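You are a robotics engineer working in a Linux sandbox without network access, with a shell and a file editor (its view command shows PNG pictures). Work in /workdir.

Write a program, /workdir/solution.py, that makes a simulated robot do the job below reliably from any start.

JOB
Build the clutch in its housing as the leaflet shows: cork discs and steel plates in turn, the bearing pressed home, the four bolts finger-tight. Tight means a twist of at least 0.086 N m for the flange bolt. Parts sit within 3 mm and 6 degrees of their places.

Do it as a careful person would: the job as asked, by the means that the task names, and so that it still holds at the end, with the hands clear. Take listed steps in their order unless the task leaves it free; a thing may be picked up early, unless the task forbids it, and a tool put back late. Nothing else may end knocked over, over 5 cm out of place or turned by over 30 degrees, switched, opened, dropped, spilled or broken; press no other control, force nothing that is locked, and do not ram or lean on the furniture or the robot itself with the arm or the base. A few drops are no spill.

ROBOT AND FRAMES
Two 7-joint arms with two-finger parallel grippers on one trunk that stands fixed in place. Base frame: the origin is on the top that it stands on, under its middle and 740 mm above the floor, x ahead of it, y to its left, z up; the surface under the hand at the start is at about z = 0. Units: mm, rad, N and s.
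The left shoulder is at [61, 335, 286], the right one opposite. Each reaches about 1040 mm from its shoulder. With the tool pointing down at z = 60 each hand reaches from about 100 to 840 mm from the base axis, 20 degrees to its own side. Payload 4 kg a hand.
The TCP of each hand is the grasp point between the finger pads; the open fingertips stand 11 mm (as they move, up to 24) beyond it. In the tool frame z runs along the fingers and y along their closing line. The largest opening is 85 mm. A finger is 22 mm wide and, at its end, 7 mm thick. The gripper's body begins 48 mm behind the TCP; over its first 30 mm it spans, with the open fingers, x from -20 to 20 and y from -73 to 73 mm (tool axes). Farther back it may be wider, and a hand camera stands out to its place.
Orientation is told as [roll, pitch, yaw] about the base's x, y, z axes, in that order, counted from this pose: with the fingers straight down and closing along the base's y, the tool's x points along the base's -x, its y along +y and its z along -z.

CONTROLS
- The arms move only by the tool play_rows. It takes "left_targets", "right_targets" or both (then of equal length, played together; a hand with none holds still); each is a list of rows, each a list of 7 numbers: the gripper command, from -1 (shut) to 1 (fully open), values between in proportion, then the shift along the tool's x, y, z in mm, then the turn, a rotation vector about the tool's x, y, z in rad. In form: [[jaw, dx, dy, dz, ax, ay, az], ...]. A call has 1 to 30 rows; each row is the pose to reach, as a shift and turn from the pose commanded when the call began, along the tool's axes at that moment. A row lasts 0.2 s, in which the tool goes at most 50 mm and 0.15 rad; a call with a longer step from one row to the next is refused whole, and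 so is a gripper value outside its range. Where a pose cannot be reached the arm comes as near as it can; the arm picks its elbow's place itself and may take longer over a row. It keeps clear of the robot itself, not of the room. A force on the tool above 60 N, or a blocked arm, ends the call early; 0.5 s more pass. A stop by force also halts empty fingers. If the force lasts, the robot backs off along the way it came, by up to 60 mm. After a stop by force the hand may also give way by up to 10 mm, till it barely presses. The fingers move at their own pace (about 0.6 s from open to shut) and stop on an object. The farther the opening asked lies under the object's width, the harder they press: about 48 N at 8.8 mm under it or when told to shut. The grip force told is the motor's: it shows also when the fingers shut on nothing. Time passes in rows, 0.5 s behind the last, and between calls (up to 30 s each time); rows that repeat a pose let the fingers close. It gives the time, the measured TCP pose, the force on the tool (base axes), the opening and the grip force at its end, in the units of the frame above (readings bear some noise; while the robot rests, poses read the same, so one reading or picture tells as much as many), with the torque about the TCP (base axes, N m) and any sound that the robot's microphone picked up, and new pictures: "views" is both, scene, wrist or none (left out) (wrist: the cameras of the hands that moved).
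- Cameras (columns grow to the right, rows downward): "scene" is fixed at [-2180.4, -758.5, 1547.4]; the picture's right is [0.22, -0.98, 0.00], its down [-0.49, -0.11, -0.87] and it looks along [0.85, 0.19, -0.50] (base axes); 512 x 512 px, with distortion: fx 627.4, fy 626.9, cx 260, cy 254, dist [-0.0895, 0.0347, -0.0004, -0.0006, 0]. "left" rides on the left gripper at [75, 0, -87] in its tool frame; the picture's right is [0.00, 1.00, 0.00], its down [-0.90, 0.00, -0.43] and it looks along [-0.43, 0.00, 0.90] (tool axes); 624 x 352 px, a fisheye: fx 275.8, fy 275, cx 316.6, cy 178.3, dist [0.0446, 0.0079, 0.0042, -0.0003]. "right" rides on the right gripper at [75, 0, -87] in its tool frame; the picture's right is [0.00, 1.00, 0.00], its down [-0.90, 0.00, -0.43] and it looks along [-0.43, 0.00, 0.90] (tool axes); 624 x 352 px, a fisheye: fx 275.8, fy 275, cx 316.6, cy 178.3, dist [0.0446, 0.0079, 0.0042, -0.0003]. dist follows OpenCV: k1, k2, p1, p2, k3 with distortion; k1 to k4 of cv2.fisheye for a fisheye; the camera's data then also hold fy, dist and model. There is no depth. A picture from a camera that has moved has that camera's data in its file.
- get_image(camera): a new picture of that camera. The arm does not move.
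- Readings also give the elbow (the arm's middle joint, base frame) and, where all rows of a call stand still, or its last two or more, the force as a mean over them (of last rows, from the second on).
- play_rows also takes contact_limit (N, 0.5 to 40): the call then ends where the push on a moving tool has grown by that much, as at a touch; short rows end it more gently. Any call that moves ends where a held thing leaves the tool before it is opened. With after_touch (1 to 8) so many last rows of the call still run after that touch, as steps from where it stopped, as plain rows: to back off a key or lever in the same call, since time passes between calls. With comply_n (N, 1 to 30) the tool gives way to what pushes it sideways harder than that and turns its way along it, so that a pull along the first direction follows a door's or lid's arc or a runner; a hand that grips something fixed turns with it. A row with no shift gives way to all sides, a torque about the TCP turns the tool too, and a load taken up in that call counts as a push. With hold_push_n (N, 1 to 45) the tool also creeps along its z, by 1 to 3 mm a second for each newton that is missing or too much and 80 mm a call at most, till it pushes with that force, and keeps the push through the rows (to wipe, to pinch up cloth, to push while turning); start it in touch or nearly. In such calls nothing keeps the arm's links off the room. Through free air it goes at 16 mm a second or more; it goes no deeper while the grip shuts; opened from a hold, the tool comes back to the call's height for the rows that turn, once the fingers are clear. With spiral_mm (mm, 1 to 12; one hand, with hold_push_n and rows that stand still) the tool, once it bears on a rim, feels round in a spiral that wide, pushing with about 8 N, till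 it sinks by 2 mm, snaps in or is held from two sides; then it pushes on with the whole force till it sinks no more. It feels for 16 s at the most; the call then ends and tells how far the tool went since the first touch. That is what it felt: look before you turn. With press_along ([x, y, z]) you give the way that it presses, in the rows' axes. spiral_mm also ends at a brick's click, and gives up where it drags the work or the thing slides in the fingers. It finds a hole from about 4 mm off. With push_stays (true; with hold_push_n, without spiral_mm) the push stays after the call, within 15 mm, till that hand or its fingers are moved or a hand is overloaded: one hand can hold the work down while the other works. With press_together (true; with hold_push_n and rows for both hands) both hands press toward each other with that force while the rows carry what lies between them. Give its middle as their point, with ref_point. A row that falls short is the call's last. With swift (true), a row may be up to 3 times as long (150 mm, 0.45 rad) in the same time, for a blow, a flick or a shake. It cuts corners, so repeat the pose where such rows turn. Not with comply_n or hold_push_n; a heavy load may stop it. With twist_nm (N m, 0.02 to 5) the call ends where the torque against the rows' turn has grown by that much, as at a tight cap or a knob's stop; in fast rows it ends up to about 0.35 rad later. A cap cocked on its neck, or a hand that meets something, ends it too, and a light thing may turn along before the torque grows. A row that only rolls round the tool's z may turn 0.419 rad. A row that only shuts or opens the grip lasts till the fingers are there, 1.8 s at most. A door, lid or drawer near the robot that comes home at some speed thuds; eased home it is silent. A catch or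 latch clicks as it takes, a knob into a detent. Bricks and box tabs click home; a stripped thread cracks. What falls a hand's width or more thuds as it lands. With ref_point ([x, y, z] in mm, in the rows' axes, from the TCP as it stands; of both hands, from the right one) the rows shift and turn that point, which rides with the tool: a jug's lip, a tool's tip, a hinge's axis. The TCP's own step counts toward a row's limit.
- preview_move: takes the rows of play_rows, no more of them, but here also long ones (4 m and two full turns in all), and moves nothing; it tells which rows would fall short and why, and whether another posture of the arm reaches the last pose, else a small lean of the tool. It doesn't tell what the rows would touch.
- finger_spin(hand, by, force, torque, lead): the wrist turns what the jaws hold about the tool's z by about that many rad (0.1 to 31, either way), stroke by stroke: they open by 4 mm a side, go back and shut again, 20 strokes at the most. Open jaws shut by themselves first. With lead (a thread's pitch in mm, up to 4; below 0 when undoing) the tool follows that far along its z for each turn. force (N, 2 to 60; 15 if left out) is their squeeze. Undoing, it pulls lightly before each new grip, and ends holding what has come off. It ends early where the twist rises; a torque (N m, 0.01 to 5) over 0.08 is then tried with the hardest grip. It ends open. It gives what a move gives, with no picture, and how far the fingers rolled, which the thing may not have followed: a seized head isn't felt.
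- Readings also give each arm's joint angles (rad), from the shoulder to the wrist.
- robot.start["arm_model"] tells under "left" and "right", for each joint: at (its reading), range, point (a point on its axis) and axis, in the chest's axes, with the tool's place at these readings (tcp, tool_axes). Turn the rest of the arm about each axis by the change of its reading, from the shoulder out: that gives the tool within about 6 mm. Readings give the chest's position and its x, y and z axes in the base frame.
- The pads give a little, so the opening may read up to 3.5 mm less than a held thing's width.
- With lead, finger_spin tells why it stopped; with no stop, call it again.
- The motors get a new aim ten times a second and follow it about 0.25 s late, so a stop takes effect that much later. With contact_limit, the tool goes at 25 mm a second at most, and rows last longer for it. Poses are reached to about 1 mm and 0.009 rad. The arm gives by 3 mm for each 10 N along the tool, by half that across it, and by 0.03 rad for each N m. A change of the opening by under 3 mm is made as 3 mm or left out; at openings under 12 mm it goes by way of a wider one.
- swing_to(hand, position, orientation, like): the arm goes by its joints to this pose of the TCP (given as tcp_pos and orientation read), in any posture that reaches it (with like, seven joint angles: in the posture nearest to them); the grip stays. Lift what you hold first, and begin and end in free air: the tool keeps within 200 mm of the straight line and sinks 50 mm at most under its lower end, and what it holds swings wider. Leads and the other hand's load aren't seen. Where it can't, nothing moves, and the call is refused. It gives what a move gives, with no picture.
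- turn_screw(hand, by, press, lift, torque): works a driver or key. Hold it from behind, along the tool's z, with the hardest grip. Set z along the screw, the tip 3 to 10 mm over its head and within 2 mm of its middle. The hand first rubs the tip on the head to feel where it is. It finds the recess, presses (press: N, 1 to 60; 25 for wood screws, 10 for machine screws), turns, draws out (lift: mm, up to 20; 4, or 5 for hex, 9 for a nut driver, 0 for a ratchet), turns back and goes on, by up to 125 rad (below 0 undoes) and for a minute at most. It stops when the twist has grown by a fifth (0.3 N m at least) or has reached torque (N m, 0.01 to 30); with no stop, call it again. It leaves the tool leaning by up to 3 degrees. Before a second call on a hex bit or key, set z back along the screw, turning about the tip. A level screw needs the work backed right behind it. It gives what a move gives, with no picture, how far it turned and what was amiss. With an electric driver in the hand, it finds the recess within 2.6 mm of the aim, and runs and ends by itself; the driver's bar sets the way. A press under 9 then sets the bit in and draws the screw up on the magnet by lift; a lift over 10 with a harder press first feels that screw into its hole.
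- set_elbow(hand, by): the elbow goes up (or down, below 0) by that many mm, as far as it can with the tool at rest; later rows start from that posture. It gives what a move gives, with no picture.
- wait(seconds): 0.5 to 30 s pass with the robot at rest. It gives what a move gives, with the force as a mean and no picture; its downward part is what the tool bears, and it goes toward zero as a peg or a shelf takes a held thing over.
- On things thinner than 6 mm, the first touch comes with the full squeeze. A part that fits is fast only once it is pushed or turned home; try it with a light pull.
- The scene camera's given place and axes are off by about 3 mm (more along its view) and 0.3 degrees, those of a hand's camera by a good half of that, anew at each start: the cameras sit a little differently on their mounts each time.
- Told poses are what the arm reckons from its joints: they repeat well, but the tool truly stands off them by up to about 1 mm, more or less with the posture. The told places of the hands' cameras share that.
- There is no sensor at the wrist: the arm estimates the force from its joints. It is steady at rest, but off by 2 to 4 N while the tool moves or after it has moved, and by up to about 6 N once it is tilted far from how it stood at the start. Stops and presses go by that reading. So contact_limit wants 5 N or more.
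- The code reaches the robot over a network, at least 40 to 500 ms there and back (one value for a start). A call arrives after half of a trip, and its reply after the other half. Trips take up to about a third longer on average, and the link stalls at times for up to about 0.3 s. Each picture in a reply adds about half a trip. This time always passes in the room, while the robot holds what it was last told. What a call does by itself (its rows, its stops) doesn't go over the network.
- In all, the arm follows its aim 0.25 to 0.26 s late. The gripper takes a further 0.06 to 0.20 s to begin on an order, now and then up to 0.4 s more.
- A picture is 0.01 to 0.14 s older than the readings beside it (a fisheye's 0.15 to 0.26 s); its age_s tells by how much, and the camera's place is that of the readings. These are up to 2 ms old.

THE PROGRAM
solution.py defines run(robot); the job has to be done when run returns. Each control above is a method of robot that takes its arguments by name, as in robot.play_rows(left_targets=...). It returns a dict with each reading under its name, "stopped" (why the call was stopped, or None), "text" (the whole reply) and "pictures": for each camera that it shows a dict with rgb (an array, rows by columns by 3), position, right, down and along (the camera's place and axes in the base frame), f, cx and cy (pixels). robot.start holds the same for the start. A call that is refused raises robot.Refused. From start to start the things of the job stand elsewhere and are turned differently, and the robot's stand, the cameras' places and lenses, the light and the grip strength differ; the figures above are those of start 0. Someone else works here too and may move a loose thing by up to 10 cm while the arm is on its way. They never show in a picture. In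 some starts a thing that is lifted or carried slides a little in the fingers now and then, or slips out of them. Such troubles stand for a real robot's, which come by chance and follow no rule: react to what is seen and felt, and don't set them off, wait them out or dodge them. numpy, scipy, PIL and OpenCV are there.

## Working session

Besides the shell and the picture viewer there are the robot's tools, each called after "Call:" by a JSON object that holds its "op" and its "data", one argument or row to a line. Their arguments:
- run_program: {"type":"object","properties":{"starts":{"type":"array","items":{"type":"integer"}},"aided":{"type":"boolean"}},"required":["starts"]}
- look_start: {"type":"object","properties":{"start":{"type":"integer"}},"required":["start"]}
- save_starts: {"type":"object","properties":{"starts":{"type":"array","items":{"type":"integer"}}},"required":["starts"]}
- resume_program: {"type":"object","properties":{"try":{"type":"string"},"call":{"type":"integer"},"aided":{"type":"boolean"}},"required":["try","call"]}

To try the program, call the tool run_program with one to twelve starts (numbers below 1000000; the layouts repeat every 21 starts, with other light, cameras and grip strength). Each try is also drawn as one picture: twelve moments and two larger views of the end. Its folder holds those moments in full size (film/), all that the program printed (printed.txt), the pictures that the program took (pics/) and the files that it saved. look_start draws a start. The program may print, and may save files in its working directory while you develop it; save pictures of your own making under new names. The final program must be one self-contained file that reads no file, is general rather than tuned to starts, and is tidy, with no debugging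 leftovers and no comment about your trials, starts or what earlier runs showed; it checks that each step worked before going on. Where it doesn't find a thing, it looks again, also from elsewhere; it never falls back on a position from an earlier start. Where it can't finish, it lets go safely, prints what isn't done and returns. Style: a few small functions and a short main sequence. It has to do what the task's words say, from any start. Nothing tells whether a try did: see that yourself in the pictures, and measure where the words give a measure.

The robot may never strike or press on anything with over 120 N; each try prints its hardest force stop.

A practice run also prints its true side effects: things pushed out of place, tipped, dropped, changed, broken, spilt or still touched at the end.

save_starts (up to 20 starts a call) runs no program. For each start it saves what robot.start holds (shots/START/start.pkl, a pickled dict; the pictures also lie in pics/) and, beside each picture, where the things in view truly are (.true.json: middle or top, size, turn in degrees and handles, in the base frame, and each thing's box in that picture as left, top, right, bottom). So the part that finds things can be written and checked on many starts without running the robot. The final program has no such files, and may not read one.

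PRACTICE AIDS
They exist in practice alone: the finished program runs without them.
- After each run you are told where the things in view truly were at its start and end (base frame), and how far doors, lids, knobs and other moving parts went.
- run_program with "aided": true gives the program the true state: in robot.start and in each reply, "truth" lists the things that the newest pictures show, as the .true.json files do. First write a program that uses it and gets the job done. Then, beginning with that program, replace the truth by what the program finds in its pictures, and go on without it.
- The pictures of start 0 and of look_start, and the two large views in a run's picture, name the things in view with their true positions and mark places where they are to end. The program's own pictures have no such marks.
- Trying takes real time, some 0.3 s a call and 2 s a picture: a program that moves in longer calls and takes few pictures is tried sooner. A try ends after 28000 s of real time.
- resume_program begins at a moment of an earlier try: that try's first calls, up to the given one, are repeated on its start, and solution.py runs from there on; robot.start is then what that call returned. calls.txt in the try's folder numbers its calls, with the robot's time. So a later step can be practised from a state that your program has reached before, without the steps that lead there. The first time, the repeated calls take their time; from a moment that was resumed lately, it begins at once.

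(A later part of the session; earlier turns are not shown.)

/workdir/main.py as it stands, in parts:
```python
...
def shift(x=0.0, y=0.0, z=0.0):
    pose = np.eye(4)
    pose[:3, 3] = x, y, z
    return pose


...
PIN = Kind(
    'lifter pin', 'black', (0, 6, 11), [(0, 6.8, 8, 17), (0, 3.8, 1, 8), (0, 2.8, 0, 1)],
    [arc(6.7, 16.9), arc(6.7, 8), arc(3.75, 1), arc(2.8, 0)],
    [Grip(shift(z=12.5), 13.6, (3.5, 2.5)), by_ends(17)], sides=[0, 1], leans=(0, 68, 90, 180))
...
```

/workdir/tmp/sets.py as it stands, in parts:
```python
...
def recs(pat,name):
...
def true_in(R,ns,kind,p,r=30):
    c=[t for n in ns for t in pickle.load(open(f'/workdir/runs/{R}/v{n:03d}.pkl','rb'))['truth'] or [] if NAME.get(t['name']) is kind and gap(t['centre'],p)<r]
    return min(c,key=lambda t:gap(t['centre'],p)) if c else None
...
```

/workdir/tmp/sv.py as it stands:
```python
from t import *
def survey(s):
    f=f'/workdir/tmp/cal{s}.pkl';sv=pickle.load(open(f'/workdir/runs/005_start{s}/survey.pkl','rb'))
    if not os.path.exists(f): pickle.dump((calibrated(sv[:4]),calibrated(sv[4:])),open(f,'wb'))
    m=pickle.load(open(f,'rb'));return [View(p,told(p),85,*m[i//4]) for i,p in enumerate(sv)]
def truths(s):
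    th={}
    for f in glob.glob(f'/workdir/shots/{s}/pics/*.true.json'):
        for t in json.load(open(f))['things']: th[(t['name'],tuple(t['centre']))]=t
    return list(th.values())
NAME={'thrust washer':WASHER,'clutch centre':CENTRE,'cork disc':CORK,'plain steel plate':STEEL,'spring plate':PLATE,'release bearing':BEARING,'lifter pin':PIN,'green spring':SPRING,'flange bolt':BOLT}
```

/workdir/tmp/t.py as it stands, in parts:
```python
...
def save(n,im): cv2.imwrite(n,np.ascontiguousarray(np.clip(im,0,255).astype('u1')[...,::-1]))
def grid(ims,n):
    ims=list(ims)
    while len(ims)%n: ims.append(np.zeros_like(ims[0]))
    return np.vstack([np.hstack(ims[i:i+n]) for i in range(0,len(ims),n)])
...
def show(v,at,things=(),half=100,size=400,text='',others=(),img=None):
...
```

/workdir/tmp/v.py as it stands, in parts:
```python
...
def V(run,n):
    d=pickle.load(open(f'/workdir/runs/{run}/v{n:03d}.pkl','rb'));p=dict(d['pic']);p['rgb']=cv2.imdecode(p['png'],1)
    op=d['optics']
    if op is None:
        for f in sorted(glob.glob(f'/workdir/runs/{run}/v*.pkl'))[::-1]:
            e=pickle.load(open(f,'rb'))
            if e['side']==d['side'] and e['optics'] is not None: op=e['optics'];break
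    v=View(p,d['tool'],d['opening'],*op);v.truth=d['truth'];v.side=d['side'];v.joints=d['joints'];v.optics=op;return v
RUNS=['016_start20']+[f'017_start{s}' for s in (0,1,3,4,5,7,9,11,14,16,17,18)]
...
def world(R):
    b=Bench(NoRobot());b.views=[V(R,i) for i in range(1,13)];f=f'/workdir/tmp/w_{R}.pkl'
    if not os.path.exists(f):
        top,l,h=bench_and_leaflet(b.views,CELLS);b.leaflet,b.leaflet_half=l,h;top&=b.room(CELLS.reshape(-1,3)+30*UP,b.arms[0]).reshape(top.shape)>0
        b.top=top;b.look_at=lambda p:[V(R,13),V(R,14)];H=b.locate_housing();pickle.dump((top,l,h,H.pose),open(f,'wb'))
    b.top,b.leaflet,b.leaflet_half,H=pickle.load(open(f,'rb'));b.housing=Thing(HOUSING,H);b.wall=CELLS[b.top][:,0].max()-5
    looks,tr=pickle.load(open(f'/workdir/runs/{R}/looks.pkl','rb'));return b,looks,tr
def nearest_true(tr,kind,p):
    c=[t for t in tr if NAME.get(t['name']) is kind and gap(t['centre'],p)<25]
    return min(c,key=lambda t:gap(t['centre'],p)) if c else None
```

```bash
cd /workdir; cat src/f_bench.py src/g_plan.py
```

```text
# ---------------------------------------------------------------- the bench

CELLS = lattice(np.arange(-120, 820, CELL), np.arange(-1020, 860, CELL), [0])[:, :, 0]
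# The lines along which the cameras sweep the bench, as (x, z): at first, and where that did not do.
SWEEPS = ([(300, 370)], [(210, 300), (430, 310)])
# How a close look is taken, by preference: the tool's pitch and the camera's distance.
LOOKS = ((-0.25, 180), (-0.25, 220), (-0.75, 190), (0.15, 190), (-1.1, 200), (0.5, 200))
HEADROOM = 76   # over the housing and whatever lies on the bench


class Bench:
    """What is known of the bench, and how the arms move and look about over it."""

    def __init__(self, robot):
        self.arms = [Arm(robot, 'left'), Arm(robot, 'right')]
        self.wall, self.leaflet, self.leaflet_half = 700, shift(500), 1000
        self.housing, self.built, self.loose = None, [], {}
        self.views, self.leads, self.put_aside, self.top = [], {}, [], None
        self.chance = np.random.default_rng(0)

    @property
    def things(self):
        """The housing, what is built into it, and the large loose parts whose places are known."""
        return [thing for thing in (self.housing, *self.built, *self.loose.values()) if thing]

    def room(self, points, arm):
        """How far the points are from the bench, the wall, the leaflet and the robot's columns."""
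        x, y, z = points.T
        behind, aside, _ = moved(inv(self.leaflet), points).T
        leaflet = np.max([0.485 * z - 0.875 * behind, abs(aside) - self.leaflet_half, z - 295], 0) - 8
        ahead = x - np.clip(x, 35, SHOULDER[0])
        own = np.maximum(np.hypot(ahead, y - arm.sign * SHOULDER[1]) - 54, z - 340)
        other = np.hypot(ahead, y + arm.sign * SHOULDER[1]) - 58
        foot = np.maximum(np.hypot(x, y) - 55, z - 100)
        bracket = np.max([abs(x) - 79, abs(y) - 32, abs(z - 102) - 24], 0)
        return np.min([z + 1, self.wall - x, leaflet, own, other, foot, bracket, np.hypot(x + 0.19 * z, y) - 36], 0)

    def is_clear(self, shape, arm, things):
        low = shape[shape[:, 2] - shape[:, 3] < 115]
        return (self.room(shape[:, :3], arm) > shape[:, 3]).all() and not any(thing.meets(low) for thing in things)

    def can_be(self, arm, tool, like=None, opening=None):
        """Whether the arm reaches this pose, clear of everything."""
        joints = arm.posture(tool, like)
        return joints is not None and self.is_clear(arm.shape(tool, joints, opening), arm, self.things)

    def can_swing(self, arm, start, end):
        shapes = (arm.shape(arm.links(joints)[2], joints) for joints in np.linspace(start, end, 14)[1:-1])
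        return all(lowest(shape) > 112 and self.is_clear(shape, arm, []) for shape in shapes)

    def over(self, arm, tool):
        """The pose over this one from which the arm swings clear to its middle posture, or None."""
        goal = arm.posture(tool)
        for height in (130, 210, 310) if goal is not None else ():
            above = arm.raised(tool, height)
            joints = arm.posture(above, goal)
            if joints is not None and self.can_swing(arm, arm.middle, joints):
                return above, joints
        return None

    def travel(self, arm, target, within=2.5):
        """Takes the tool up, across and down to the target, the other arm being out of the way."""
        for other in self.arms:
            if other is not arm and not other.resting:
                self.cross(other, other.rest)
        self.cross(arm, target)
        arm.reach(target, within=within)

    def cross(self, arm, target):
        """Takes the tool over the target: straight if that is near and clear, else by the joints."""
        for height in (HEADROOM, 130):
            start, end = arm.raised(arm.pose, height), arm.raised(target, height)
            if all(self.can_be(arm, pose, arm.joints) for pose in straight(start, end, 20, 0.2)):
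                arm.reach(start)
                return arm.reach(end)
        leaving, arriving = self.over(arm, arm.pose), self.over(arm, target)
        if not arriving:
            raise Trouble(f'the {arm.side} arm has no clear way')
        arm.move(leaving[0] if leaving else arm.raised(arm.pose, 210))
        if not self.can_swing(arm, arm.joints, arriving[1]):
            arm.swing(arm.middle)
        arm.swing(arriving[1], arriving[0])

    def effort(self, arm, joints):
        """A cost of getting the arm to these joint angles, with a little chance so that tries differ."""
        return strain(joints) + 0.2 * abs(joints - arm.joints).max() + 0.3 * arm.resting + 0.1 * self.chance.random()

    def survey(self, sweep):
        """Looks over the whole bench with both cameras."""
        self.views, self.leads = [], {}
        for arm in self.arms:
            arm.grip(OPEN)
            axes, shots = tool_axes(arm.sign * pi / 2, -0.2), []
            for (x, z), y in product(sweep, np.linspace(-70, 680, 6) if arm.sign > 0 else np.linspace(-30, -780, 6)):
                tool = shift(*(x, y, z) - (axes @ MOUNT)[:3, 3]) @ axes
                if self.can_be(arm, tool):
                    self.travel(arm, tool)
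                    shots.append((arm.picture(), arm.pose))
            arm.optics = arm.optics or calibrated([picture for picture, _ in shots])
            self.views += [View(picture, tool, OPEN, *arm.optics) for picture, tool in shots]
        if self.top is None:
            self.top, self.leaflet, self.leaflet_half = bench_and_leaflet(self.views, CELLS)
            self.wall = CELLS[self.top][:, 0].max() - 10
            self.top &= self.room(CELLS.reshape(-1, 3) + 30 * UP, self.arms[0]).reshape(self.top.shape) > 0

    def can_see(self, arm, tool, point):
        sight = np.linspace(point + 10 * UP, (tool @ MOUNT)[:3, 3], 16)
        return (self.room(sight, arm).min() > 5 and lowest(arm.shape(tool)) > HEADROOM
                and self.can_be(arm, tool) and self.over(arm, tool))

    def look_at(self, point, sides=(120, 0, 120)):
        """Close views of the point from places well apart, each about so far to one side of it."""
        point, options, views = np.r_[point[:2], max(point[2], 14)], [], []
        for arm in self.arms:
            arm.grip(OPEN)
            for (rank, (pitch, distance)), yaw, side in product(enumerate(LOOKS), around(16), (-120, -60, 0, 60, 120)):
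                axes = tool_axes(yaw, pitch)
                tool = shift(*point - moved(axes @ MOUNT, (side, -35, distance))) @ axes
                joints = arm.posture(tool)
                if joints is not None:
                    options.append((0.4 * rank, gap((tool @ MOUNT)[:3, 3], point), arm, tool, joints))
        for side in sides:
            options.sort(key=lambda option: option[0] + abs(option[1] - side) / 80 + self.effort(option[2], option[4]))
            for _, _, arm, tool, _ in options:
                if all(gap((tool @ MOUNT)[:3, 3], view.eye) > 100 for view in views) and self.can_see(arm, tool, point):
                    self.travel(arm, tool)
                    views.append(arm.look())
                    break
        return views

    def locate_housing(self):
        for _, point in spots(HOUSING, self.views, CELLS, [8]):
            if self.on_top(point):
                housing = measure(HOUSING, point, [view for view in self.views if gap(view.eye, point) < 260], [])
                views = self.look_at(housing.middle)
                housing = fit(housing, views, [], (3, 3, 0.3, FIXED, FIXED, 0.05))
                if convincing(housing, views, []):
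                    return housing
        raise Trouble('the housing was not found')

    def on_top(self, point):
        row, column = np.clip(np.rint((point - CELLS[0, 0])[:2] / CELL), 0, np.array(self.top.shape) - 1).astype(int)
        return self.top[row, column]

    def likely_places(self, kind):
        """Where the last survey shows something like this kind of part."""
        if kind not in self.leads:
            points = [point for _, point in spots(kind, self.views, CELLS, [kind.face[2] + 4, kind.face[2] + 12])]
            self.leads[kind] = [point for point in points if self.on_top(point) and all(
                thing.kind is kind or gap(point, thing.middle) > min(thing.kind.radius, 70) for thing in self.things)][:6]
        return self.leads[kind]

    def recognise(self, kind, point, views, reach=130):
        """The loose part of this kind that the views show near the point, or None."""
        others = [thing for thing in self.things if thing is not self.loose.get(kind)]
        steps = np.arange(-reach - kind.radius, reach + kind.radius, CELL)
        cells = lattice(point[0] + steps, point[1] + steps, [0])[:, :, 0]
        found = spots(kind, views, cells, kind.face[2] + np.arange(-4, 21, 4)) if len(views) > 1 else []
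        for _, spot in sorted(found[:4], key=lambda found: gap(found[1], point) / 200 - found[0]):
            if gap(spot, point) < reach and self.on_top(spot) and all(gap(spot, thing.middle) > 45 for thing in others):
                thing = measure(kind, spot, views, others)
                if convincing(thing, views, others):
                    return thing
        return None

    def find(self, kind):
        """A loose part of this kind, measured from near by; and the views that show it."""
        for sweep in (*SWEEPS, None):
            leads = self.likely_places(kind)
            while leads:
                point = leads.pop(0)
                views = self.look_at(point)
                thing = self.recognise(kind, point, views)
                if thing and gap(thing.middle, point) > 35:
                    views = self.look_at(thing.middle)
                    thing = self.recognise(kind, thing.middle, views)
                if thing:
                    leads.insert(0, thing.middle)
                    if kind in (CENTRE, PLATE):
                        self.loose[kind] = thing
                    return thing, views
            if sweep:
                self.survey(sweep)
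        raise Trouble(f'the {kind.name} was not found')

    def free_spots(self, radius):
        """Bare places on the bench with room round them, those that both arms reach well first."""
        taken = sum(view.read(view.colours, CELLS) > 0 for view in self.views) > 1
        room = CELL * cv2.distanceTransform((self.top & ~taken).astype(np.uint8), cv2.DIST_L2, 5)
        for point, size in self.put_aside:
            room = np.minimum(room, gap(CELLS, point) - size)
        bases = np.array([gap(CELLS, SHOULDER * (1, arm.sign, 1)) for arm in self.arms])
        cost = ((300 - bases.min(0)).clip(0) + (bases.max(0) - 640).clip(0)
                + 3 * (radius + 60 - room).clip(0) + 1e4 * (room < radius + 25))
        found = []
        while len(found) < 6 and cost.min() < 1e4:
            found.append(CELLS.reshape(-1, 3)[cost.argmin()])
            cost[gap(CELLS, found[-1]) < 150] = 1e4
        return found


# ---------------------------------------------------------------- choosing a grasp

RELEASE = 4.5   # by how much the fingers open to let go


@dataclass
class Grasp:
    tool: np.ndarray   # in the part's frame
    width: float
    cost: float


@dataclass
class Plan:
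    cost: float
    arm: Arm
    grasp: Grasp
    opening: float     # of the fingers as they come down round the part
    start: np.ndarray  # the part's pose, turned as it is taken
    end: np.ndarray    # its pose when it is let go


@cache
def grasps(kind):
    """The ways in which the pads can hold a part without the hand touching it elsewhere."""
    found = []
    for grip in kind.grips:
        hand = hand_balls(round(grip.width))
        for pitch, offset, (rank, depth) in product(radians(grip.pitches), grip.offsets, enumerate(grip.depths)):
            tool = grip.frame @ turn(y=-pitch) @ DOWN @ shift(-offset, 0, depth - tip(grip.width))
            body = moved(inv(tool), kind.body)
            wider = body[abs(body[:, 1]) > grip.width / 2 + 0.8]
            if (finger_distance(wider, grip.width) > 0.5).all() and (
                    kind.distance(moved(tool, hand[:, :3])) > hand[:, 3] - 1.2).all():
                found.append(Grasp(tool, grip.width, grip.cost + 0.03 * abs(offset) + 0.2 * rank))
    return found


def awkwardness(tool):
    """A cost of leaning the tool, the more with its camera underneath."""
    return 0.6 * np.arccos(np.clip(-tool[..., 2, 2], -1, 1)) + np.maximum(0, -tool[..., 2, 0])


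def by_ease(bench, arm, poses, grasp, lift=0):
    """Those poses of the part at which the arm can hold it so, as (cost, pose, joint angles), the easiest first."""
    tools, hand = poses @ grasp.tool, hand_balls(round(grasp.width))
    over_bench = (tools[:, 2, :3] @ hand[:, :3].T - hand[:, 3]).min(1) + tools[:, 2, 3] + lift > -1
    postures = [(pose, arm.posture(pose @ grasp.tool)) for pose in poses[over_bench & (tools[:, 2, 2] < 0.05)]]
    return sorted(((awkwardness(pose @ grasp.tool) + bench.effort(arm, joints), pose, joints)
                   for pose, joints in postures if joints is not None), key=first)


def ways_to_take(bench, arm, thing, grasp, options, heights):
    """The options in which the fingers get round the thing, as (cost, pose, opening)."""
    others = [other for other in bench.things if other is not thing]
    for (cost, pose, joints), (extra, opening) in product(options, ((0, grasp.width + 12), (0.25, grasp.width + 7))):
        tool = pose @ grasp.tool
        shape = np.vstack([arm.shape(tool, joints, opening), arm.shape(tool, None, grasp.width)])
        low = shape[shape[:, 2] < 28]
        passed = np.vstack([moved(inv(shift(z=lift) @ tool), thing.body) for lift in (0, 4, 8, 14)])
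        if (bench.is_clear(shape, arm, others) and (heights(low[:, :3]) < low[:, 2] - low[:, 3] + 0.8).all()
                and finger_distance(passed, opening).min() > 0.5):
            yield cost + extra, pose, opening


def ways_to_leave(bench, arm, thing, grasp, options, lifts):
    """The options, raised by the least of the lifts at which the fingers have room to open, as (cost, pose)."""
    others = [other for other in bench.things if other is not thing]
    for cost, goal, joints in options:
        def has_room(lift):
            return all(bench.is_clear(arm.shape(shift(z=lift) @ goal @ grasp.tool, joints, width), arm, others)
                       for width in (grasp.width + RELEASE, grasp.width))

        if has_room(lifts[-1]):
            lift = lifts[bisect_left(lifts, True, key=has_room)]
            yield cost + 0.03 * lift, shift(z=lift) @ goal


def plan_move(bench, thing, views, goals, lifts):
    """The cheapest arm and grasp that take the thing to one of the goals, or None."""
    turns = np.array([thing.pose @ turn(z=angle) for angle in around(thing.kind.folds or 16)])
    heights, pairs, plans = clutter(views, thing), [], []
    for grasp, arm in product(grasps(thing.kind), bench.arms):
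        starts = by_ease(bench, arm, turns, grasp)
        ends = starts and by_ease(bench, arm, np.array(goals), grasp, lifts[-1])
        if ends:
            pairs.append((grasp.cost + starts[0][0] + ends[0][0], grasp, arm, starts, ends))
    for bound, grasp, arm, starts, ends in sorted(pairs, key=first):
        if plans and (bound > min(plan.cost for plan in plans) or len(plans) > 6):
            break
        starts = sorted(islice(ways_to_take(bench, arm, thing, grasp, starts, heights), 4), key=first)
        ends = starts and sorted(islice(ways_to_leave(bench, arm, thing, grasp, ends, lifts), 4), key=first)
        start, end = (next((way for way in ways if ends and bench.over(arm, way[1] @ grasp.tool)), None)
                      for ways in (starts, ends))
        if start and end:
            plans.append(Plan(grasp.cost + start[0] + end[0], arm, grasp, start[2], start[1], end[1]))
    return min(plans, key=lambda plan: plan.cost, default=None)
```

```bash
cd /workdir; cat src/h_job.py; cat tmp/sub.py tmp/v.py; cat tmp/sets.py; ls tmp runs | head -150 | tr '\n' ' '
```

```text
# ---------------------------------------------------------------- the job

@dataclass
class Step:
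    """A step of the leaflet. Heights are those of the part's underside."""
    kind: Kind
    level: float     # where it ends
    mouth: float     # where it first meets what guides it down
    highest: float   # from where it slides home by itself
    at: tuple = (0, 0)


STEPS = [Step(WASHER, 34, 62, 42), Step(CENTRE, 38, 62, 41),
         *[Step(STEEL if k % 2 else CORK, 41.5 + 2.5 * k + 0.5 * (k % 2), 68, 77) for k in range(7)],
         Step(PLATE, 59.5, 92, 87), Step(BEARING, 71.5, 77.5, 75), Step(PIN, 72.5, 80.5, 77.5),
         *[Step(SPRING, 67.5, 92, 86, at) for at in POSTS], *[Step(BOLT, 84, 92, 87, at) for at in POSTS]]
# The openings at which the fingertips bear on a part's face, either side of what it goes over.
STRADDLE = {WASHER: 25, CORK: 84, STEEL: 84, PLATE: 64}
BOLT_TIGHT = 78
TRIES = 6


def seat(bench, step):
    """The pose in which the step's part ends: the cork discs follow the housing, the others the centre."""
    base = next((thing for thing in bench.built if thing.kind is CENTRE and step.kind is not CORK), bench.housing)
    return shift(z=bench.housing.pose[2, 3] + step.level - base.pose[2, 3]) @ base.pose @ shift(*step.at)


def clutch_as_seen(bench, views, kind, held=()):
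    """The motion from where the clutch is reckoned to be to where the views show it; its centre has some play."""
    change, _ = fit_together([bench.housing, *bench.built], views, held, (1.5, 1.5, 0.7, 0.002, 0.002, 0.01))
    housing, *built = [Thing(thing.kind, change @ thing.pose) for thing in (bench.housing, *bench.built)]
    inner = [thing for thing in built if thing.kind not in (WASHER, CORK, STEEL)]
    if inner and kind is not CORK:
        others = [housing, *held, *(thing for thing in built if thing not in inner)]
        change = fit_together(inner, views, others, (0.4, 0.4, 0.1, FIXED, FIXED, 0.03))[0] @ change
    return change


def is_held(arm, grasp):
    return abs(arm.opening + 1 - grasp.width) < 4


def pick_up(bench, thing, plan):
    arm, kind = plan.arm, thing.kind
    others = [other for other in bench.things if other is not thing]
    arm.grip(plan.opening)
    bench.travel(arm, shift(z=28) @ plan.start @ plan.grasp.tool)
    view = arm.look()
    seen = fit(thing, [view], others, (1.5, 1.5, 0.2, FIXED, FIXED, 0.05), (3, 2, 1.5, 1.5))
    if seen.score < 0.3 or likeness(seen, [view], others) < 0.35:
        raise Trouble(f'the {kind.name} is no longer there')
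    pose = seen.pose @ inv(thing.pose) @ plan.start
    tool = pose @ plan.grasp.tool
    flush = lowest(arm.shape(tool, None, plan.grasp.width)) < thing.body[:, 2].min() + 0.6 and not kind.small
    arm.reach(shift(z=18) @ tool, 10, within=0.4)
    arm.move(shift(z=-0.8 * flush) @ tool, 5, contact_limit=15)
    if arm.pose[2, 3] > tool[2, 3] + 1.5:
        raise Trouble(f'the fingers met something beside the {kind.name}')
    miss = inv(tool) @ arm.pose
    arm.grip(0)
    if not is_held(arm, plan.grasp):
        arm.grip(plan.opening)
        raise Trouble(f'the fingers missed the {kind.name}')
    arm.load = Thing(kind, shift(-miss[0, 3], 0, -miss[2, 3]) @ inv(plan.grasp.tool))
    bench.loose.pop(kind, None)
    arm.reach(shift(z=30) @ tool, 10)


def look_at_load(arm, grasp):
    """A view from the arm. A large load is measured anew in it; a small one must not have slid."""
    kind = arm.load.kind
    if not is_held(arm, grasp):
        raise Trouble(f'the {kind.name} slipped out')
    view = arm.look()
    if kind.radius > 50:
        arm.load = in_fingers(arm.load, view.from_tool())
    elif has_slid(arm.load, view.from_tool()):
        raise Trouble(f'the {kind.name} slid in the fingers')
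    return view


def let_go(arm, width):
    arm.grip(width + RELEASE)
    arm.load = None
    arm.move(shift(z=35) @ arm.pose, 12)


def put_in(bench, step, plan):
    """Lines the held part up over its seat, lowers it in and lets it go."""
    arm, end = plan.arm, plan.end
    above = max(step.mouth - end[2, 3], 0)
    bench.travel(arm, shift(z=above + 15) @ end @ inv(arm.load.pose))
    for _ in range(3):
        for height in (above + 5, above + 2.5):
            view = look_at_load(arm, plan.grasp)
            end = clutch_as_seen(bench, [view], step.kind, [Thing(step.kind, arm.pose @ arm.load.pose)]) @ plan.end
            arm.reach(shift(z=height) @ end @ inv(arm.load.pose), 6, within=0.25)
        arm.move(end @ inv(arm.load.pose), 4, contact_limit=18)
        if (arm.pose @ arm.load.pose)[2, 3] > step.highest + 1:
            arm.play([np.eye(4)] * 3, hold_push_n=10, spiral_mm=2.5, press_along=(-arm.pose[2, :3]).tolist())
        if (arm.pose @ arm.load.pose)[2, 3] < step.highest + 1:
            return let_go(arm, plan.grasp.width)
        arm.move(shift(z=10) @ arm.pose, 6)
    raise Trouble(f'the {step.kind.name} does not go in')


def put_down(bench, plan, pose):
    """Stands the held part on the bench."""
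    arm = plan.arm
    bench.travel(arm, shift(z=20) @ pose @ inv(arm.load.pose))
    if arm.load.kind.radius > 50:
        look_at_load(arm, plan.grasp)
    arm.reach(shift(z=10) @ pose @ inv(arm.load.pose), 8, within=0.5)
    arm.move(pose @ inv(arm.load.pose), 3, contact_limit=10)
    thing = Thing(arm.load.kind, pose)
    let_go(arm, plan.grasp.width)
    bench.likely_places(thing.kind).insert(0, thing.middle)
    bench.put_aside.append((thing.middle, thing.kind.radius))
    if not thing.kind.small:
        bench.loose[thing.kind] = thing


def plan_step(bench, step, thing, views):
    """The plan that takes the thing straight to the step's seat, or None."""
    folds = step.kind.folds if step.kind.folds > 2 else 16
    goals = [seat(bench, step) @ turn(z=angle) for angle in around(folds)]
    return plan_move(bench, thing, views, goals, np.arange(-0.5, step.highest - step.level, 1.0))


def plans_aside(bench, thing, views):
    """Plans that take the thing to a bare place: upright if the grasp allows that, else lying."""
    kind = thing.kind
    for rest, spot in product([radians(rest) for rest in kind.leans if rest < 180], bench.free_spots(kind.radius)):
        turns = [leaning(toward, rest) @ turn(z=angle) for toward in around(12)
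                 for angle in (around(kind.folds or 8) if rest else [0])]
        lifts = (-0.5,) if kind.sides and not rest else (-0.5, 1, 3, 6, 9, 12)
        plan = plan_move(bench, thing, views, [kind.resting(axes, spot) for axes in turns], lifts)
        if plan:
            yield plan, Thing(kind, kind.resting(shift(*-plan.end[:3, 3]) @ plan.end, spot))


def set_aside(bench, step, thing, views):
    """Moves the thing to a bare place, if possible to one from which a hand can take it to its seat."""
    best = None
    for plan, landed in plans_aside(bench, thing, views):
        onward = plan_step(bench, step, landed, [])
        best = plan if onward or not best else best
        if onward:
            break
    if not best:
        raise Trouble(f'no grasp was found for the {thing.kind.name}')
    pick_up(bench, thing, best)
    put_down(bench, best, best.end)


def rub_in(bench, hanging, home):
    """Presses on the high side of a part that hangs above its seat, and rubs it round so that it drops."""
    kind = hanging.kind
    start = hanging.pose[2, 3] + kind.face[2] + kind.radius * sin(lean(hanging.pose)) + 2
    depth = min(start - home.pose[2, 3] - kind.face[2], 12)
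    toward = np.arctan2(hanging.pose[1, 2], hanging.pose[0, 2])
    yaws = [toward + side + aside for side in (pi / 2, -pi / 2) for aside in (0, 0.3, -0.3)]
    arm = come_down_on(bench, home, start - home.pose[2, 3], STRADDLE[kind], yaws)
    arm.play([shift(sin(1.25 * k), sin(1.25 * k + 1.6), depth * k / 28) @ turn(z=0.17 * sin(0.8 * k)) for k in range(28)])
    arm.move(shift(z=40) @ arm.pose, 12)


def is_home(bench, step):
    """Whether the step's part lies at its seat, if need be after it has been rubbed in."""
    home = Thing(step.kind, seat(bench, step))
    for _ in range(4):
        views = bench.look_at(moved(home.pose, (0, 0, step.kind.height)), (60, 60))
        there = Thing(step.kind, clutch_as_seen(bench, views, step.kind, [home]) @ home.pose)
        seen = over_seat(there, step.mouth - step.level, views, bench.things)
        if seen and abs(seen.pose[2, 3] - there.pose[2, 3]) < 2:
            if step.kind is CENTRE:
                home.pose = home.pose @ turn(z=rotvec(inv(there.pose) @ seen.pose)[2])
            bench.built.append(home)
            return True
        if not seen or step.kind not in STRADDLE:
            break
        rub_in(bench, seen, home)
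    return False


def build_in(bench, step):
    """Finds the step's part and puts it in; tells whether it then lies at its seat."""
    kind = step.kind
    thing, views = bench.find(kind)
    plan = plan_step(bench, step, thing, views)
    if not plan:
        set_aside(bench, step, thing, views)
        return False
    pick_up(bench, thing, plan)
    bench.likely_places(kind).pop(0)
    try:
        put_in(bench, step, plan)
    except Trouble:
        if is_held(plan.arm, plan.grasp):
            put_down(bench, plan, plan.start)
        raise
    return is_home(bench, step)


def over_top(bench, thing, height, opening, yaws):
    """An arm and the pose in which its fingertips point down at that height over the thing's underside."""
    options = []
    for arm, yaw in product(bench.arms, yaws):
        tool = shift(*moved(thing.pose, (0, 0, height + tip(opening)))) @ tool_axes(yaw)
        if bench.can_be(arm, tool, None, opening) and bench.over(arm, tool):
            options.append((bench.effort(arm, arm.posture(tool)) + abs(arm.posture(tool)[6]), arm, tool))
    if not options:
        raise Trouble(f'no hand gets over the {thing.kind.name}')
    return min(options, key=lambda option: option[0])[1:]


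def come_down_on(bench, thing, height, opening, yaws=around(16)):
    """Brings the fingertips down to that height over the thing's underside, lined up on it."""
    arm, tool = over_top(bench, thing, height, opening, yaws)
    arm.grip(opening)
    bench.travel(arm, shift(z=20) @ tool)
    tool = clutch_as_seen(bench, [arm.look()], thing.kind) @ tool
    arm.reach(shift(z=10) @ tool, 8, within=0.3)
    arm.move(tool, 4, contact_limit=15)
    return arm


def press_home(bench, bearing):
    """Pushes the bearing with the shut fingertips until it snaps in."""
    arm = come_down_on(bench, bearing, BEARING.height + 2, 0)
    for force in (30, 45, 45):
        if not any('snap' in other.heard for other in bench.arms):
            arm.play([np.eye(4)] * 15, hold_push_n=force)
    if not any('snap' in other.heard for other in bench.arms):
        arm.play([shift(z=depth) for depth in (1, 2, 3, 3, 3)])
    arm.move(shift(z=45) @ arm.pose, 12)
    if not any('snap' in other.heard for other in bench.arms):
        raise Trouble('the bearing did not snap home')
    return True


def tighten(bench, bolt):
    """Spins the bolt down until the fingers can turn it no farther with well over the twist that is asked."""
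    arm = come_down_on(bench, bolt, 17.8, 21)
    top, tight = arm.pose[2, 3], False
    for _ in range(10):
        near = top - arm.pose[2, 3] > bolt.pose[2, 3] - BOLT_TIGHT - 1.5
        arm.call(arm.robot.finger_spin, hand=arm.side, by=6 if near else 15, lead=1.0, torque=0.17)
        tight = 'torque asked' in arm.reply['text'] and abs(arm.reply['fingers rolled']) < 0.15
        if tight or 'hold nothing' in arm.reply['text']:
            break
    bolt.pose = shift(z=arm.pose[2, 3] - top) @ bolt.pose
    arm.asked = arm.opening
    arm.move(shift(z=35) @ arm.pose, 12)
    if not tight or bolt.pose[2, 3] > BOLT_TIGHT + 2:
        raise Trouble('the bolt is not tight')
    bolt.pose[2, 3] = BOLT_TIGHT
    return True


def lies_free(bench, step):
    """Tells whether the step's part lies on the bare bench; lifts it off whatever else it lies on."""
    thing, views = bench.find(step.kind)
    on_bench = thing.body[:, 2].min() < 3 and (step.kind.small or lean(thing.pose) < 0.05)
    if not on_bench:
        set_aside(bench, step, thing, views)
    return on_bench


def free_hands(bench):
    """Sets down whatever a hand still holds, and lifts the hands off the work."""
    for arm in bench.arms:
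        if arm.load and arm.opening > 4:
            arm.move(shift(z=-lowest(arm.shape(arm.pose))) @ arm.pose, 5, contact_limit=10)
            let_go(arm, arm.opening)
        arm.load = None
        arm.move(arm.raised(arm.pose, 130), 15)


def persist(action, bench, *arguments):
    """Tries an action until it has worked."""
    for _ in range(TRIES):
        try:
            if action(bench, *arguments):
                return
        except (Trouble, bench.arms[0].robot.Refused) as trouble:
            print(f'Trying again: {trouble}')
            free_hands(bench)
    raise Trouble('too many tries failed')


def run(robot):
    bench, todo = Bench(robot), list(STEPS)
    try:
        bench.survey(SWEEPS[0])
        bench.housing = bench.locate_housing()
        for step in STEPS:
            if step.kind in (CENTRE, PLATE, PIN):
                persist(lies_free, bench, step)
        while todo:
            if todo[0].kind is BEARING:
                bench.survey(SWEEPS[0])
            persist(build_in, bench, todo[0])
            if todo[0].kind in (BEARING, BOLT):
                persist(press_home if todo[0].kind is BEARING else tighten, bench, bench.built[-1])
            todo.pop(0)
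        print('The clutch is built.')
    except Trouble as trouble:
        print(f"Stopped: {trouble}. Not done: {', '.join(step.kind.name for step in todo)}.")
    free_hands(bench)
def sub(f,a,b):
    f='/workdir/src/'+f if '/' not in f else f
    s=open(f).read();assert s.count(a)==1,(f,a,s.count(a));open(f,'w').write(s.replace(a,b))
from sv import *
def V(run,n):
    d=pickle.load(open(f'/workdir/runs/{run}/v{n:03d}.pkl','rb'));p=dict(d['pic']);p['rgb']=cv2.imdecode(p['png'],1)
    op=d['optics']
    if op is None:
        for f in sorted(glob.glob(f'/workdir/runs/{run}/v*.pkl'))[::-1]:
            e=pickle.load(open(f,'rb'))
            if e['side']==d['side'] and e['optics'] is not None: op=e['optics'];break
    v=View(p,d['tool'],d['opening'],*op);v.truth=d['truth'];v.side=d['side'];v.joints=d['joints'];v.optics=op;return v
RUNS=['016_start20']+[f'017_start{s}' for s in (0,1,3,4,5,7,9,11,14,16,17,18)]
KIND={k.name:k for k in NAME.values()}
class NoRobot:
    start=pickle.load(open('/workdir/shots/0/start.pkl','rb'))
def world(R):
    b=Bench(NoRobot());b.views=[V(R,i) for i in range(1,13)];f=f'/workdir/tmp/w_{R}.pkl'
    if not os.path.exists(f):
        top,l,h=bench_and_leaflet(b.views,CELLS);b.leaflet,b.leaflet_half=l,h;top&=b.room(CELLS.reshape(-1,3)+30*UP,b.arms[0]).reshape(top.shape)>0
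        b.top=top;b.look_at=lambda p:[V(R,13),V(R,14)];H=b.locate_housing();pickle.dump((top,l,h,H.pose),open(f,'wb'))
    b.top,b.leaflet,b.leaflet_half,H=pickle.load(open(f,'rb'));b.housing=Thing(HOUSING,H);b.wall=CELLS[b.top][:,0].max()-5
    looks,tr=pickle.load(open(f'/workdir/runs/{R}/looks.pkl','rb'));return b,looks,tr
def nearest_true(tr,kind,p):
    c=[t for t in tr if NAME.get(t['name']) is kind and gap(t['centre'],p)<25]
    return min(c,key=lambda t:gap(t['centre'],p)) if c else None
"""collects (run, kind, point, views, truth list) from the logs' recognise lines"""
from v import *
import re
def recs(pat,name):
    out=[]
    for d in sorted(glob.glob('/workdir/runs/'+pat)):
        R=d.split('/')[-1];H=None
        for l in open(d+'/log.txt'):
            m=re.search(r'housing housing \[(.*?)\]',l)
            if m: H=[float(x) for x in m[1].split()]
            m=re.search(r'recognise '+name+r' \[(.*?)\] \[(.*?)\]',l)
            if m and m[2]: out.append((R,np.array(m[1].split(),float),[int(x) for x in m[2].split(',')],H))
    return out
def true_in(R,ns,kind,p,r=30):
    c=[t for n in ns for t in pickle.load(open(f'/workdir/runs/{R}/v{n:03d}.pkl','rb'))['truth'] or [] if NAME.get(t['name']) is kind and gap(t['centre'],p)<r]
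    return min(c,key=lambda t:gap(t['centre'],p)) if c else None
def seats(pat,name):
    out=[]
    for d in sorted(glob.glob('/workdir/runs/'+pat)):
        for l in open(d+'/log.txt'):
            m=re.search(r'seat v (\d+) (None|'+name+r').*TRUE \[(.*?)\]',l)
            if m and m[2]!='None': out.append((d.split('/')[-1],int(m[1]),np.array(m[3].split(','),float)))
    return out
runs: 002_start0 003_start1 004_start1 005_start0 005_start1 005_start10 005_start2 005_start3 005_start4 005_start5 005_start6 005_start7 005_start8 005_start9 006_start1 007_start1 008_start1 009_start1 010_start1 011_start1 012_start1 013_start1 015_start16 016_start20 017_start0 017_start1 017_start11 017_start14 017_start16 017_start17 017_start18 017_start3 017_start4 017_start5 017_start7 017_start9 018_start1 019_start0 019_start1 019_start5 019_start9 020_start21 020_start22 020_start26 020_start28 020_start30 020_start35 020_start39 020_start41 021_start22 022_start108 022_start109 022_start112 022_start114 022_start119 022_start122 022_start42 022_start47 022_start53 022_start58 022_start60 022_start83 023_start112  tmp: __pycache__ a.png a.py b.png b.py bolts.pkl c.py cal0.pkl cal1.pkl cal10.pkl cal2.pkl cal3.pkl cal4.pkl cal5.pkl cal6.pkl cal7.pkl cal8.pkl cal9.pkl d1.py d2.py d3.py d4.py dims.py ev.pkl ev.py ev.txt ev1.pkl fake.py fp.py g.py inhand.py lay.py lay2.py loads.py m0.png m1.png m2.png m3.png meas.py mont.py mounts0.pkl mounts1.pkl mounts10.pkl mounts2.pkl mounts3.pkl mounts4.pkl mounts5.pkl mounts6.pkl mounts7.pkl mounts8.pkl mounts9.pkl o.png pin3.py pins.py pl.py sets.py sheet.py slips.py smoke.py smoke_extra.py stuck.py sub.py sv.py t.py v.py w_016_start20.pkl w_017_start0.pkl w_017_start1.pkl w_017_start11.pkl w_017_start14.pkl w_017_start16.pkl w_017_start17.pkl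 w_017_start18.pkl w_017_start3.pkl w_017_start4.pkl w_017_start5.pkl w_017_start7.pkl w_017_start9.pkl 
```

```bash
cd /workdir; cat tmp/sv.py; cat tmp/ev.py; cat tmp/pl.py; cat tmp/smoke.py; cat tmp/pin3.py; nproc; free -g | head -2; ls start0/pics; ls runs/022_start60 | head -8; cat tmp/loads.py
```

```text
from t import *
def survey(s):
    f=f'/workdir/tmp/cal{s}.pkl';sv=pickle.load(open(f'/workdir/runs/005_start{s}/survey.pkl','rb'))
    if not os.path.exists(f): pickle.dump((calibrated(sv[:4]),calibrated(sv[4:])),open(f,'wb'))
    m=pickle.load(open(f,'rb'));return [View(p,told(p),85,*m[i//4]) for i,p in enumerate(sv)]
def truths(s):
    th={}
    for f in glob.glob(f'/workdir/shots/{s}/pics/*.true.json'):
        for t in json.load(open(f))['things']: th[(t['name'],tuple(t['centre']))]=t
    return list(th.values())
NAME={'thrust washer':WASHER,'clutch centre':CENTRE,'cork disc':CORK,'plain steel plate':STEEL,'spring plate':PLATE,'release bearing':BEARING,'lifter pin':PIN,'green spring':SPRING,'flange bolt':BOLT}
from v import *
from multiprocessing import Pool
only=sys.argv[1].split(',') if len(sys.argv)>1 and sys.argv[1] else None
def one(R):
    b,looks,tr=world(R);out=[]
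    for name,p,ns in looks:
        k=KIND[name]
        if only and not any(o==name.split()[-1] or o==name for o in only): continue
        vs=[V(R,n) for n in ns];t0=time.process_time();t=b.recognise(k,np.array(p,float),vs,40);T=nearest_true(tr,k,p)
        if t is None: out.append((name,R,ns,None,T,p));continue
        out.append((name,R,ns,(t.pose,t.score,likeness(t,vs,b.things),time.process_time()-t0),T,p))
    return out
if __name__=='__main__':
    res=sum(Pool(2).map(one,RUNS),[]);pickle.dump(res,open('ev.pkl' if not only else 'ev1.pkl','wb'))
    for name,k in KIND.items():
        rs=[r for r in res if r[0]==name];E=[]
        if not rs: continue
        for _,R,ns,m,T,p in rs:
            if m is None: print('   MISS',name,R,ns,p,T and T['tilt']);continue
            t=Thing(k,m[0],m[1])
            if T is None: print('   no truth',R,ns,desc(t));continue
            e=t.middle-T['centre'];tl=np.degrees(lean(t.pose));dt=min(abs(tl-T['tilt']),abs(180-tl-T['tilt'])) if k is SPRING else abs(tl-T['tilt'])
            E.append([*abs(e),dt,m[1],m[2],m[3]])
            if abs(e).max()>1.9 or dt>4: print('   OFF',R,ns,desc(t),T['centre'],T['tilt'])
        E=np.array(E);print(name,len(E),'of',len(rs),'mean',E.mean(0),'min',E.min(0)[4:6])
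from v import *
from multiprocessing import Pool
only=sys.argv[1].split(',') if len(sys.argv)>1 and sys.argv[1] else None
def tdesc(T): return f"tilt{np.degrees(np.arccos(-T[2,2])):.0f}{'u' if T[2,0]<-.1 else ''}"
def one(R):
    b,looks,tr=world(R);out=[];res=[r for r in pickle.load(open('ev.pkl','rb')) if r[1]==R];cnt={}
    for name,_,ns,m,T,p in res:
        k=KIND[name]
        if only and not any(o==name.split()[-1] or o==name for o in only): continue
        if m is None: continue
        pose=m[0]
        if k is PIN and T and T['tilt']==0: pose=shift(*Thing(k,pose).middle[:2],T['centre'][2]-9)
        t=Thing(k,pose);i=[j for j,s in enumerate(STEPS) if s.kind is k];i=i[cnt.get(k,0)%len(i)];cnt[k]=cnt.get(k,0)+1
        b.built=[]
        for s in STEPS[:i]: b.built.append(Thing(s.kind,seat(b,s)@shift(z=-6*(s.kind is BOLT))))
        st=STEPS[i];vs=[V(R,n) for n in ns];t0=time.process_time()
        goals=[seat(b,st)@turn(z=a) for a in around(k.folds if k.folds>2 else 16)]
        pl=plan_move(b,t,vs,goals,np.arange(-.5,st.highest-st.level,1.));dt=time.process_time()-t0
        ch=''
        if not pl:
            u,w=t,vs
            for hop in range(3):
                best=None
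                for p2,landed in plans_aside(b,u,w):
                    on=plan_step(b,st,landed,[])
                    if on or not best: best=p2,landed,on
                    if on: break
                if not best: ch+=' STUCK';break
                p2,u,on=best;w=[];ch+=f" | {p2.arm.side[0]} w{p2.grasp.width} {tdesc(p2.start@p2.grasp.tool)}>{tdesc(p2.end@p2.grasp.tool)} {u.middle.round()} l{np.degrees(lean(u.pose)):.0f}"
                if on: ch+=f' OK c{on.cost:.1f}';break
            dt=time.process_time()-t0
        out.append((name,f"{R[9:]} {t.middle.round()} l{np.degrees(lean(t.pose)):.0f} "+(f"{pl.arm.side[0]} w{pl.grasp.width} o{pl.opening} {tdesc(pl.start@pl.grasp.tool)}>{tdesc(pl.end@pl.grasp.tool)} z{pl.end[2,3]:.1f} c{pl.cost:.1f}" if pl else 'NONE'+ch)+f' {dt:.1f}s',pl.cost if pl else 99))
    return out
if __name__=='__main__':
    print({k.name:len(grasps(k)) for k in KIND.values()})
    res=sum(Pool(2).map(one,RUNS),[])
    for name in KIND:
        rs=sorted([r for r in res if r[0]==name],key=lambda r:r[2])
        if rs:
            print('==',name,len(rs),'none',sum(r[2]==99 for r in rs))
            for r in rs[-1-sum(r[2]==99 for r in rs):][:13]: print('  ',r[1])
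# runs the whole program on a kinematic stand-in with recorded pictures; only catches plain errors
from v import *
from fake import Fake
import main as M,traceback
R='017_start1';b0,looks,tr=world(R);ev=[r for r in pickle.load(open('ev.pkl','rb')) if r[1]==R and r[3]]
r=Fake(1);S={}
def fs(**k): r.st=dict(r.st,text='torque asked');r.st['fingers rolled']=0;r.st[k['hand']+'_tcp_pos']=np.array(r.st[k['hand']+'_tcp_pos'])-[0,0,6];return r.st
r.finger_spin=fs
pr=r.play_rows
def play(**k):
    o=pr(**k);o['text']='heard: snap' if k.get('hold_push_n',0)>20 else '';return o
r.play_rows=play
M.Arm.picture=lambda a:b0.views[0].picture
M.calibrated=lambda p:b0.views[0].optics
sv=M.Bench.survey
def survey(s,w):
    s.top,s.leaflet,s.leaflet_half=b0.top,b0.leaflet,b0.leaflet_half;sv(s,w);s.views=b0.views
M.Bench.survey=survey
la=M.Bench.look_at
def look_at(s,p,*a):
    la(s,p,*a);c=min(looks,key=lambda l:gap(l[1],p))
    return [V(R,n) for n in (c[2] if gap(p,b0.housing.middle)>40 else (13,14))]
M.Bench.look_at=look_at
for n,val in dict(is_held=True,has_slid=False).items():
    def w(*a,f=getattr(M,n),val=val): f(*a);return val
    setattr(M,n,w)
for n in ('in_fingers','over_seat'):
    def w(*a,f=getattr(M,n)): f(*a);return a[0]
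    setattr(M,n,w)
f0=M.clutch_as_seen
def cs(*a,**k): f0(*a,**k);return np.eye(4)
M.clutch_as_seen=cs
pu=M.pick_up
def pick(b,t,*a):
    f,l=M.fit,M.likeness;M.fit=lambda t,*a,**k:Thing(t.kind,t.pose,1);M.likeness=lambda *a:1
    try: return pu(b,t,*a)
    finally: M.fit,M.likeness=f,l
M.pick_up=pick
seen=set();M.STEPS[:]=[s for s in STEPS if not(s.kind in seen or seen.add(s.kind)) and s.kind is not PIN];M.TRIES=2
p=M.persist
def persist(a,b,*x):
    try: p(a,b,*x)
    except Trouble as e: print('gave up',a.__name__,e)
M.persist=persist
exec(open('/workdir/tmp/smoke_extra.py').read())
M.run(r)
from v import *
for R,ns,p,tr in [('019_start0',(25,26,27),(198,-558,15),'198,-561,7 t90'),('019_start0',(588,589,590),(198,-558,15),''),('019_start0',(616,617,618),(198,-558,15),''),('019_start1',(25,26,27),(254,-178,15),'252,-182,7 t67'),('019_start1',(639,640,641),(254,-178,15),''),('019_start5',(36,37,38),(275,-101,23),'274,-101,23 t0'),('019_start9',(30,31,32),(312,-750,23),'312,-753,9 t0')]:
    b,_,_=world(R.replace('019','017'));vs=[V(R,n) for n in ns];t0=time.time();t=b.recognise(PIN,np.array(p,float),vs,40)
    print(R,ns,t and (desc(t),round(likeness(t,vs),2)),tr,round(time.time()-t0,1))
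2
               total        used        free      shared  buff/cache   available
Mem:               3           0           3           0           0           3
000_left.json
000_left.png
000_right.json
000_right.png
000_scene.json
000_scene.png
calls.txt
film
film.png
log.txt
pics
printed.txt
solution.py
v001.pkl
import re,glob,sys,numpy as np
for d in sorted(glob.glob('/workdir/runs/'+sys.argv[1])):
    first=False;o=[]
    for l in open(d+'/log.txt'):
        if 'picked' in l: first=True;o.append('?')
        m=re.search(r'load v \d+ w (\S+) \[(.*?)\] \[(.*?)\] (\w+ ?\w*) \[',l)
        if m and first:
            first=False;a=np.array(m[2].split(),float);b=np.array(m[3].split(),float);o[-1]=f"{m[4].split()[-1][:3] if 'steel' not in m[4] else 'ste'}:{a[2]:.1f}/{np.hypot(*b[:2]):.0f}"
        if '!' in l and 'left the tool' in l:
            if first: o[-1]='LOST'
            else: o.append('LOST')
        if 'TROUBLE in look' in l and 'slid' in l: o[-1]+='SLID'
    print(d[-8:],' '.join(o))
```

View /workdir/start0/pics/000_left.png

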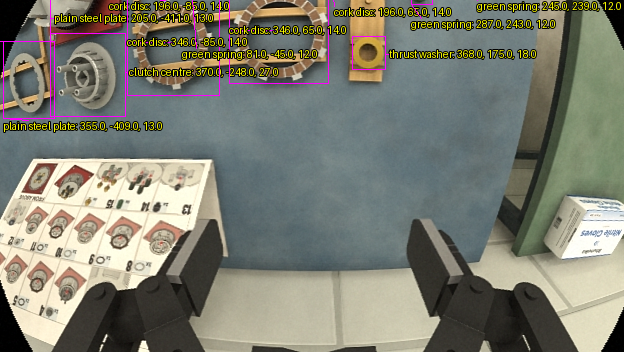

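```bash
cd /workdir/tmp; cat t.py; cat > pinset.py <<'E'
from sets import *
S=[]
for R in RUNS:
    b,looks,tr=world(R)
    for name,p,ns in looks:
        if name=='lifter pin':
            T=nearest_true(tr,PIN,p); S.append((R,np.array(p,float),list(ns),b.housing.pose,T))
seen=set()
for R,p,ns,H in recs('0[12][0289]_start*','lifter pin'):
    if (R,tuple(ns)) in seen or len(ns)<2: continue
    seen.add((R,tuple(ns)))
    try: T=true_in(R,ns,PIN,p,40)
    except Exception as e: continue
    S.append((R,p,ns,shift(H[0],H[1],0),T))
pickle.dump(S,open('pinset.pkl','wb'))
from collections import Counter
print(len(S),Counter((s[0],s[4] and (tuple(s[4]['centre']),s[4]['tilt'])) for s in S))
E
python3 pinset.py
```

```text
import sys;sys.path.insert(0,'/workdir')
from main import *
import pickle,glob,os,json,time
np.set_printoptions(precision=2,suppress=True,linewidth=200)
def L(d,k): return pickle.load(open(f'{d}/{k}.pkl','rb'))['pic']
def told(p):
    T=np.eye(4);T[:3]=np.array([p[k] for k in ('right','down','along','position')]).T;T[:3,:3]=Rotation.from_matrix(T[:3,:3]).as_matrix();return T@inv(MOUNT)
def save(n,im): cv2.imwrite(n,np.ascontiguousarray(np.clip(im,0,255).astype('u1')[...,::-1]))
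def grid(ims,n):
    ims=list(ims)
    while len(ims)%n: ims.append(np.zeros_like(ims[0]))
    return np.vstack([np.hstack(ims[i:i+n]) for i in range(0,len(ims),n)])
PAL=np.array([(50,50,80),(255,255,255),(0,0,0),(200,100,100),(150,110,50),(255,255,0),(0,255,0),(255,0,0),(0,200,255),(120,0,120)],'f4')
def show(v,at,things=(),half=100,size=400,text='',others=(),img=None):
    o=v.project(np.array(at,float));s=size/2/half
    M=np.array([[-s,0,size/2+s*o[0]],[0,-s,size/2+s*o[1]]])
    im=np.clip(cv2.warpAffine(v.rgb if img is None else img,M,(size,size),flags=cv2.INTER_CUBIC),0,255).astype('u1')
    for t in things:
        for u in v.project(v.edges_of(t,[*things,*others])[:,:3])@M[:,:2].T+M[:,2]:
            cv2.circle(im,(int(u[0]*8),int(u[1]*8)),7,(255,0,0),-1,cv2.LINE_AA,3)
    for i,x in enumerate(text.split('\n')): cv2.putText(im,x,(3,14+15*i),0,.45,(255,255,0),1,cv2.LINE_AA)
    return im
def desc(t):
    T=t.pose;return f'{t.kind.name} {t.middle.round(1)} lean {np.degrees(lean(T)):.1f} yaw {np.degrees(np.arctan2(T[1,0],T[0,0])):.1f} s{t.score:.2f}'Traceback (most recent call last):
  File "/workdir/tmp/pinset.py", line 9, in <module>
    for R,p,ns,H in recs('0[12][0289]_start*','lifter pin'):
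                    ~~~~^^^^^^^^^^^^^^^^^^^^^^^^^^^^^^^^^^^
  File "/workdir/tmp/sets.py", line 8, in recs
    for l in open(d+'/log.txt'):
             ~~~~^^^^^^^^^^^^^^
FileNotFoundError: [Errno 2] No such file or directory: '/workdir/runs/010_start1/log.txt'
```

```bash
cd /workdir/tmp; sed -i "s/recs('0\[12\]\[0289\]_start\*','lifter pin')/sum([recs(x+'_start*','lifter pin') for x in ('018','019','020','022')],[])/" pinset.py; python3 pinset.py
```

```text
295 Counter({('022_start119', None): 41, ('022_start114', None): 35, ('022_start109', None): 31, ('022_start112', None): 25, ('022_start60', None): 24, ('019_start0', None): 21, ('022_start58', None): 18, ('019_start9', None): 14, ('019_start5', None): 9, ('022_start108', None): 9, ('019_start9', ((312.0, -753.0, 9.0), 0)): 6, ('022_start108', ((484.0, -508.0, 9.0), 0)): 5, ('022_start60', ((496.0, -546.0, 9.0), 0)): 5, ('019_start0', ((198.0, -561.0, 7.0), 90)): 3, ('019_start1', ((252.0, -182.0, 7.0), 67)): 3, ('022_start114', ((312.0, -753.0, 9.0), 0)): 3, ('022_start58', ((117.0, -34.0, 9.0), 0)): 3, ('019_start5', ((111.0, 53.0, 9.0), 0)): 2, ('022_start108', ((484.0, -509.0, 9.0), 0)): 2, ('022_start109', ((291.0, -422.0, 9.0), 0)): 2, ('022_start112', ((391.0, -374.0, 9.0), 180)): 2, ('022_start114', ((117.0, -33.0, 9.0), 0)): 2, ('022_start119', ((479.0, -413.0, 9.0), 0)): 2, ('022_start122', ((527.0, -207.0, 9.0), 0)): 2, ('022_start122', ((526.0, -207.0, 9.0), 0)): 2, ('016_start20', ((169.0, -713.0, 9.0), 0)): 1, ('017_start0', ((198.0, -561.0, 7.0), 90)): 1, ('017_start1', ((252.0, -182.0, 7.0), 67)): 1, ('017_start3', ((484.0, -508.0, 9.0), 0)): 1, ('017_start4', ((291.0, -422.0, 9.0), 0)): 1, ('017_start5', ((274.0, -101.0, 23.0), 0)): 1, ('017_start7', ((391.0, -374.0, 9.0), 180)): 1, ('017_start9',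 ((312.0, -753.0, 9.0), 0)): 1, ('017_start11', ((466.0, -289.0, 9.0), 0)): 1, ('017_start14', ((479.0, -413.0, 9.0), 0)): 1, ('017_start16', ((443.0, -325.0, 21.0), 0)): 1, ('017_start17', ((527.0, -207.0, 9.0), 0)): 1, ('017_start18', ((496.0, -546.0, 9.0), 0)): 1, ('019_start5', ((274.0, -101.0, 23.0), 0)): 1, ('022_start108', ((483.0, -510.0, 9.0), 0)): 1, ('022_start112', ((610.0, -22.0, 7.0), 67)): 1, ('022_start122', ((527.0, -208.0, 9.0), 0)): 1, ('022_start42', ((198.0, -561.0, 7.0), 90)): 1, ('022_start47', ((274.0, -101.0, 23.0), 0)): 1, ('022_start47', ((124.0, 37.0, 9.0), 0)): 1, ('022_start53', ((466.0, -289.0, 9.0), 0)): 1, ('022_start58', ((443.0, -325.0, 21.0), 0)): 1, ('022_start83', None): 1, ('022_start83', ((169.0, -713.0, 9.0), 0)): 1})
```

```bash
cd /workdir/tmp; cat > a.py <<'E'
from sets import *
S=pickle.load(open('pinset.pkl','rb'));seen=set();ims=[]
for R,p,ns,H,T in S:
    if T is None or R in seen or R[:3] not in('022','019'): continue
    seen.add(R)
    for n in ns[:3]:
        v=V(R,n);ims.append(show(v,T['centre'],half=26,size=130,text=f"{R[9:]} t{T['tilt']}"))
print(len(ims));save('a.png',grid(ims,9))
E
python3 a.py
```

```text
48
```

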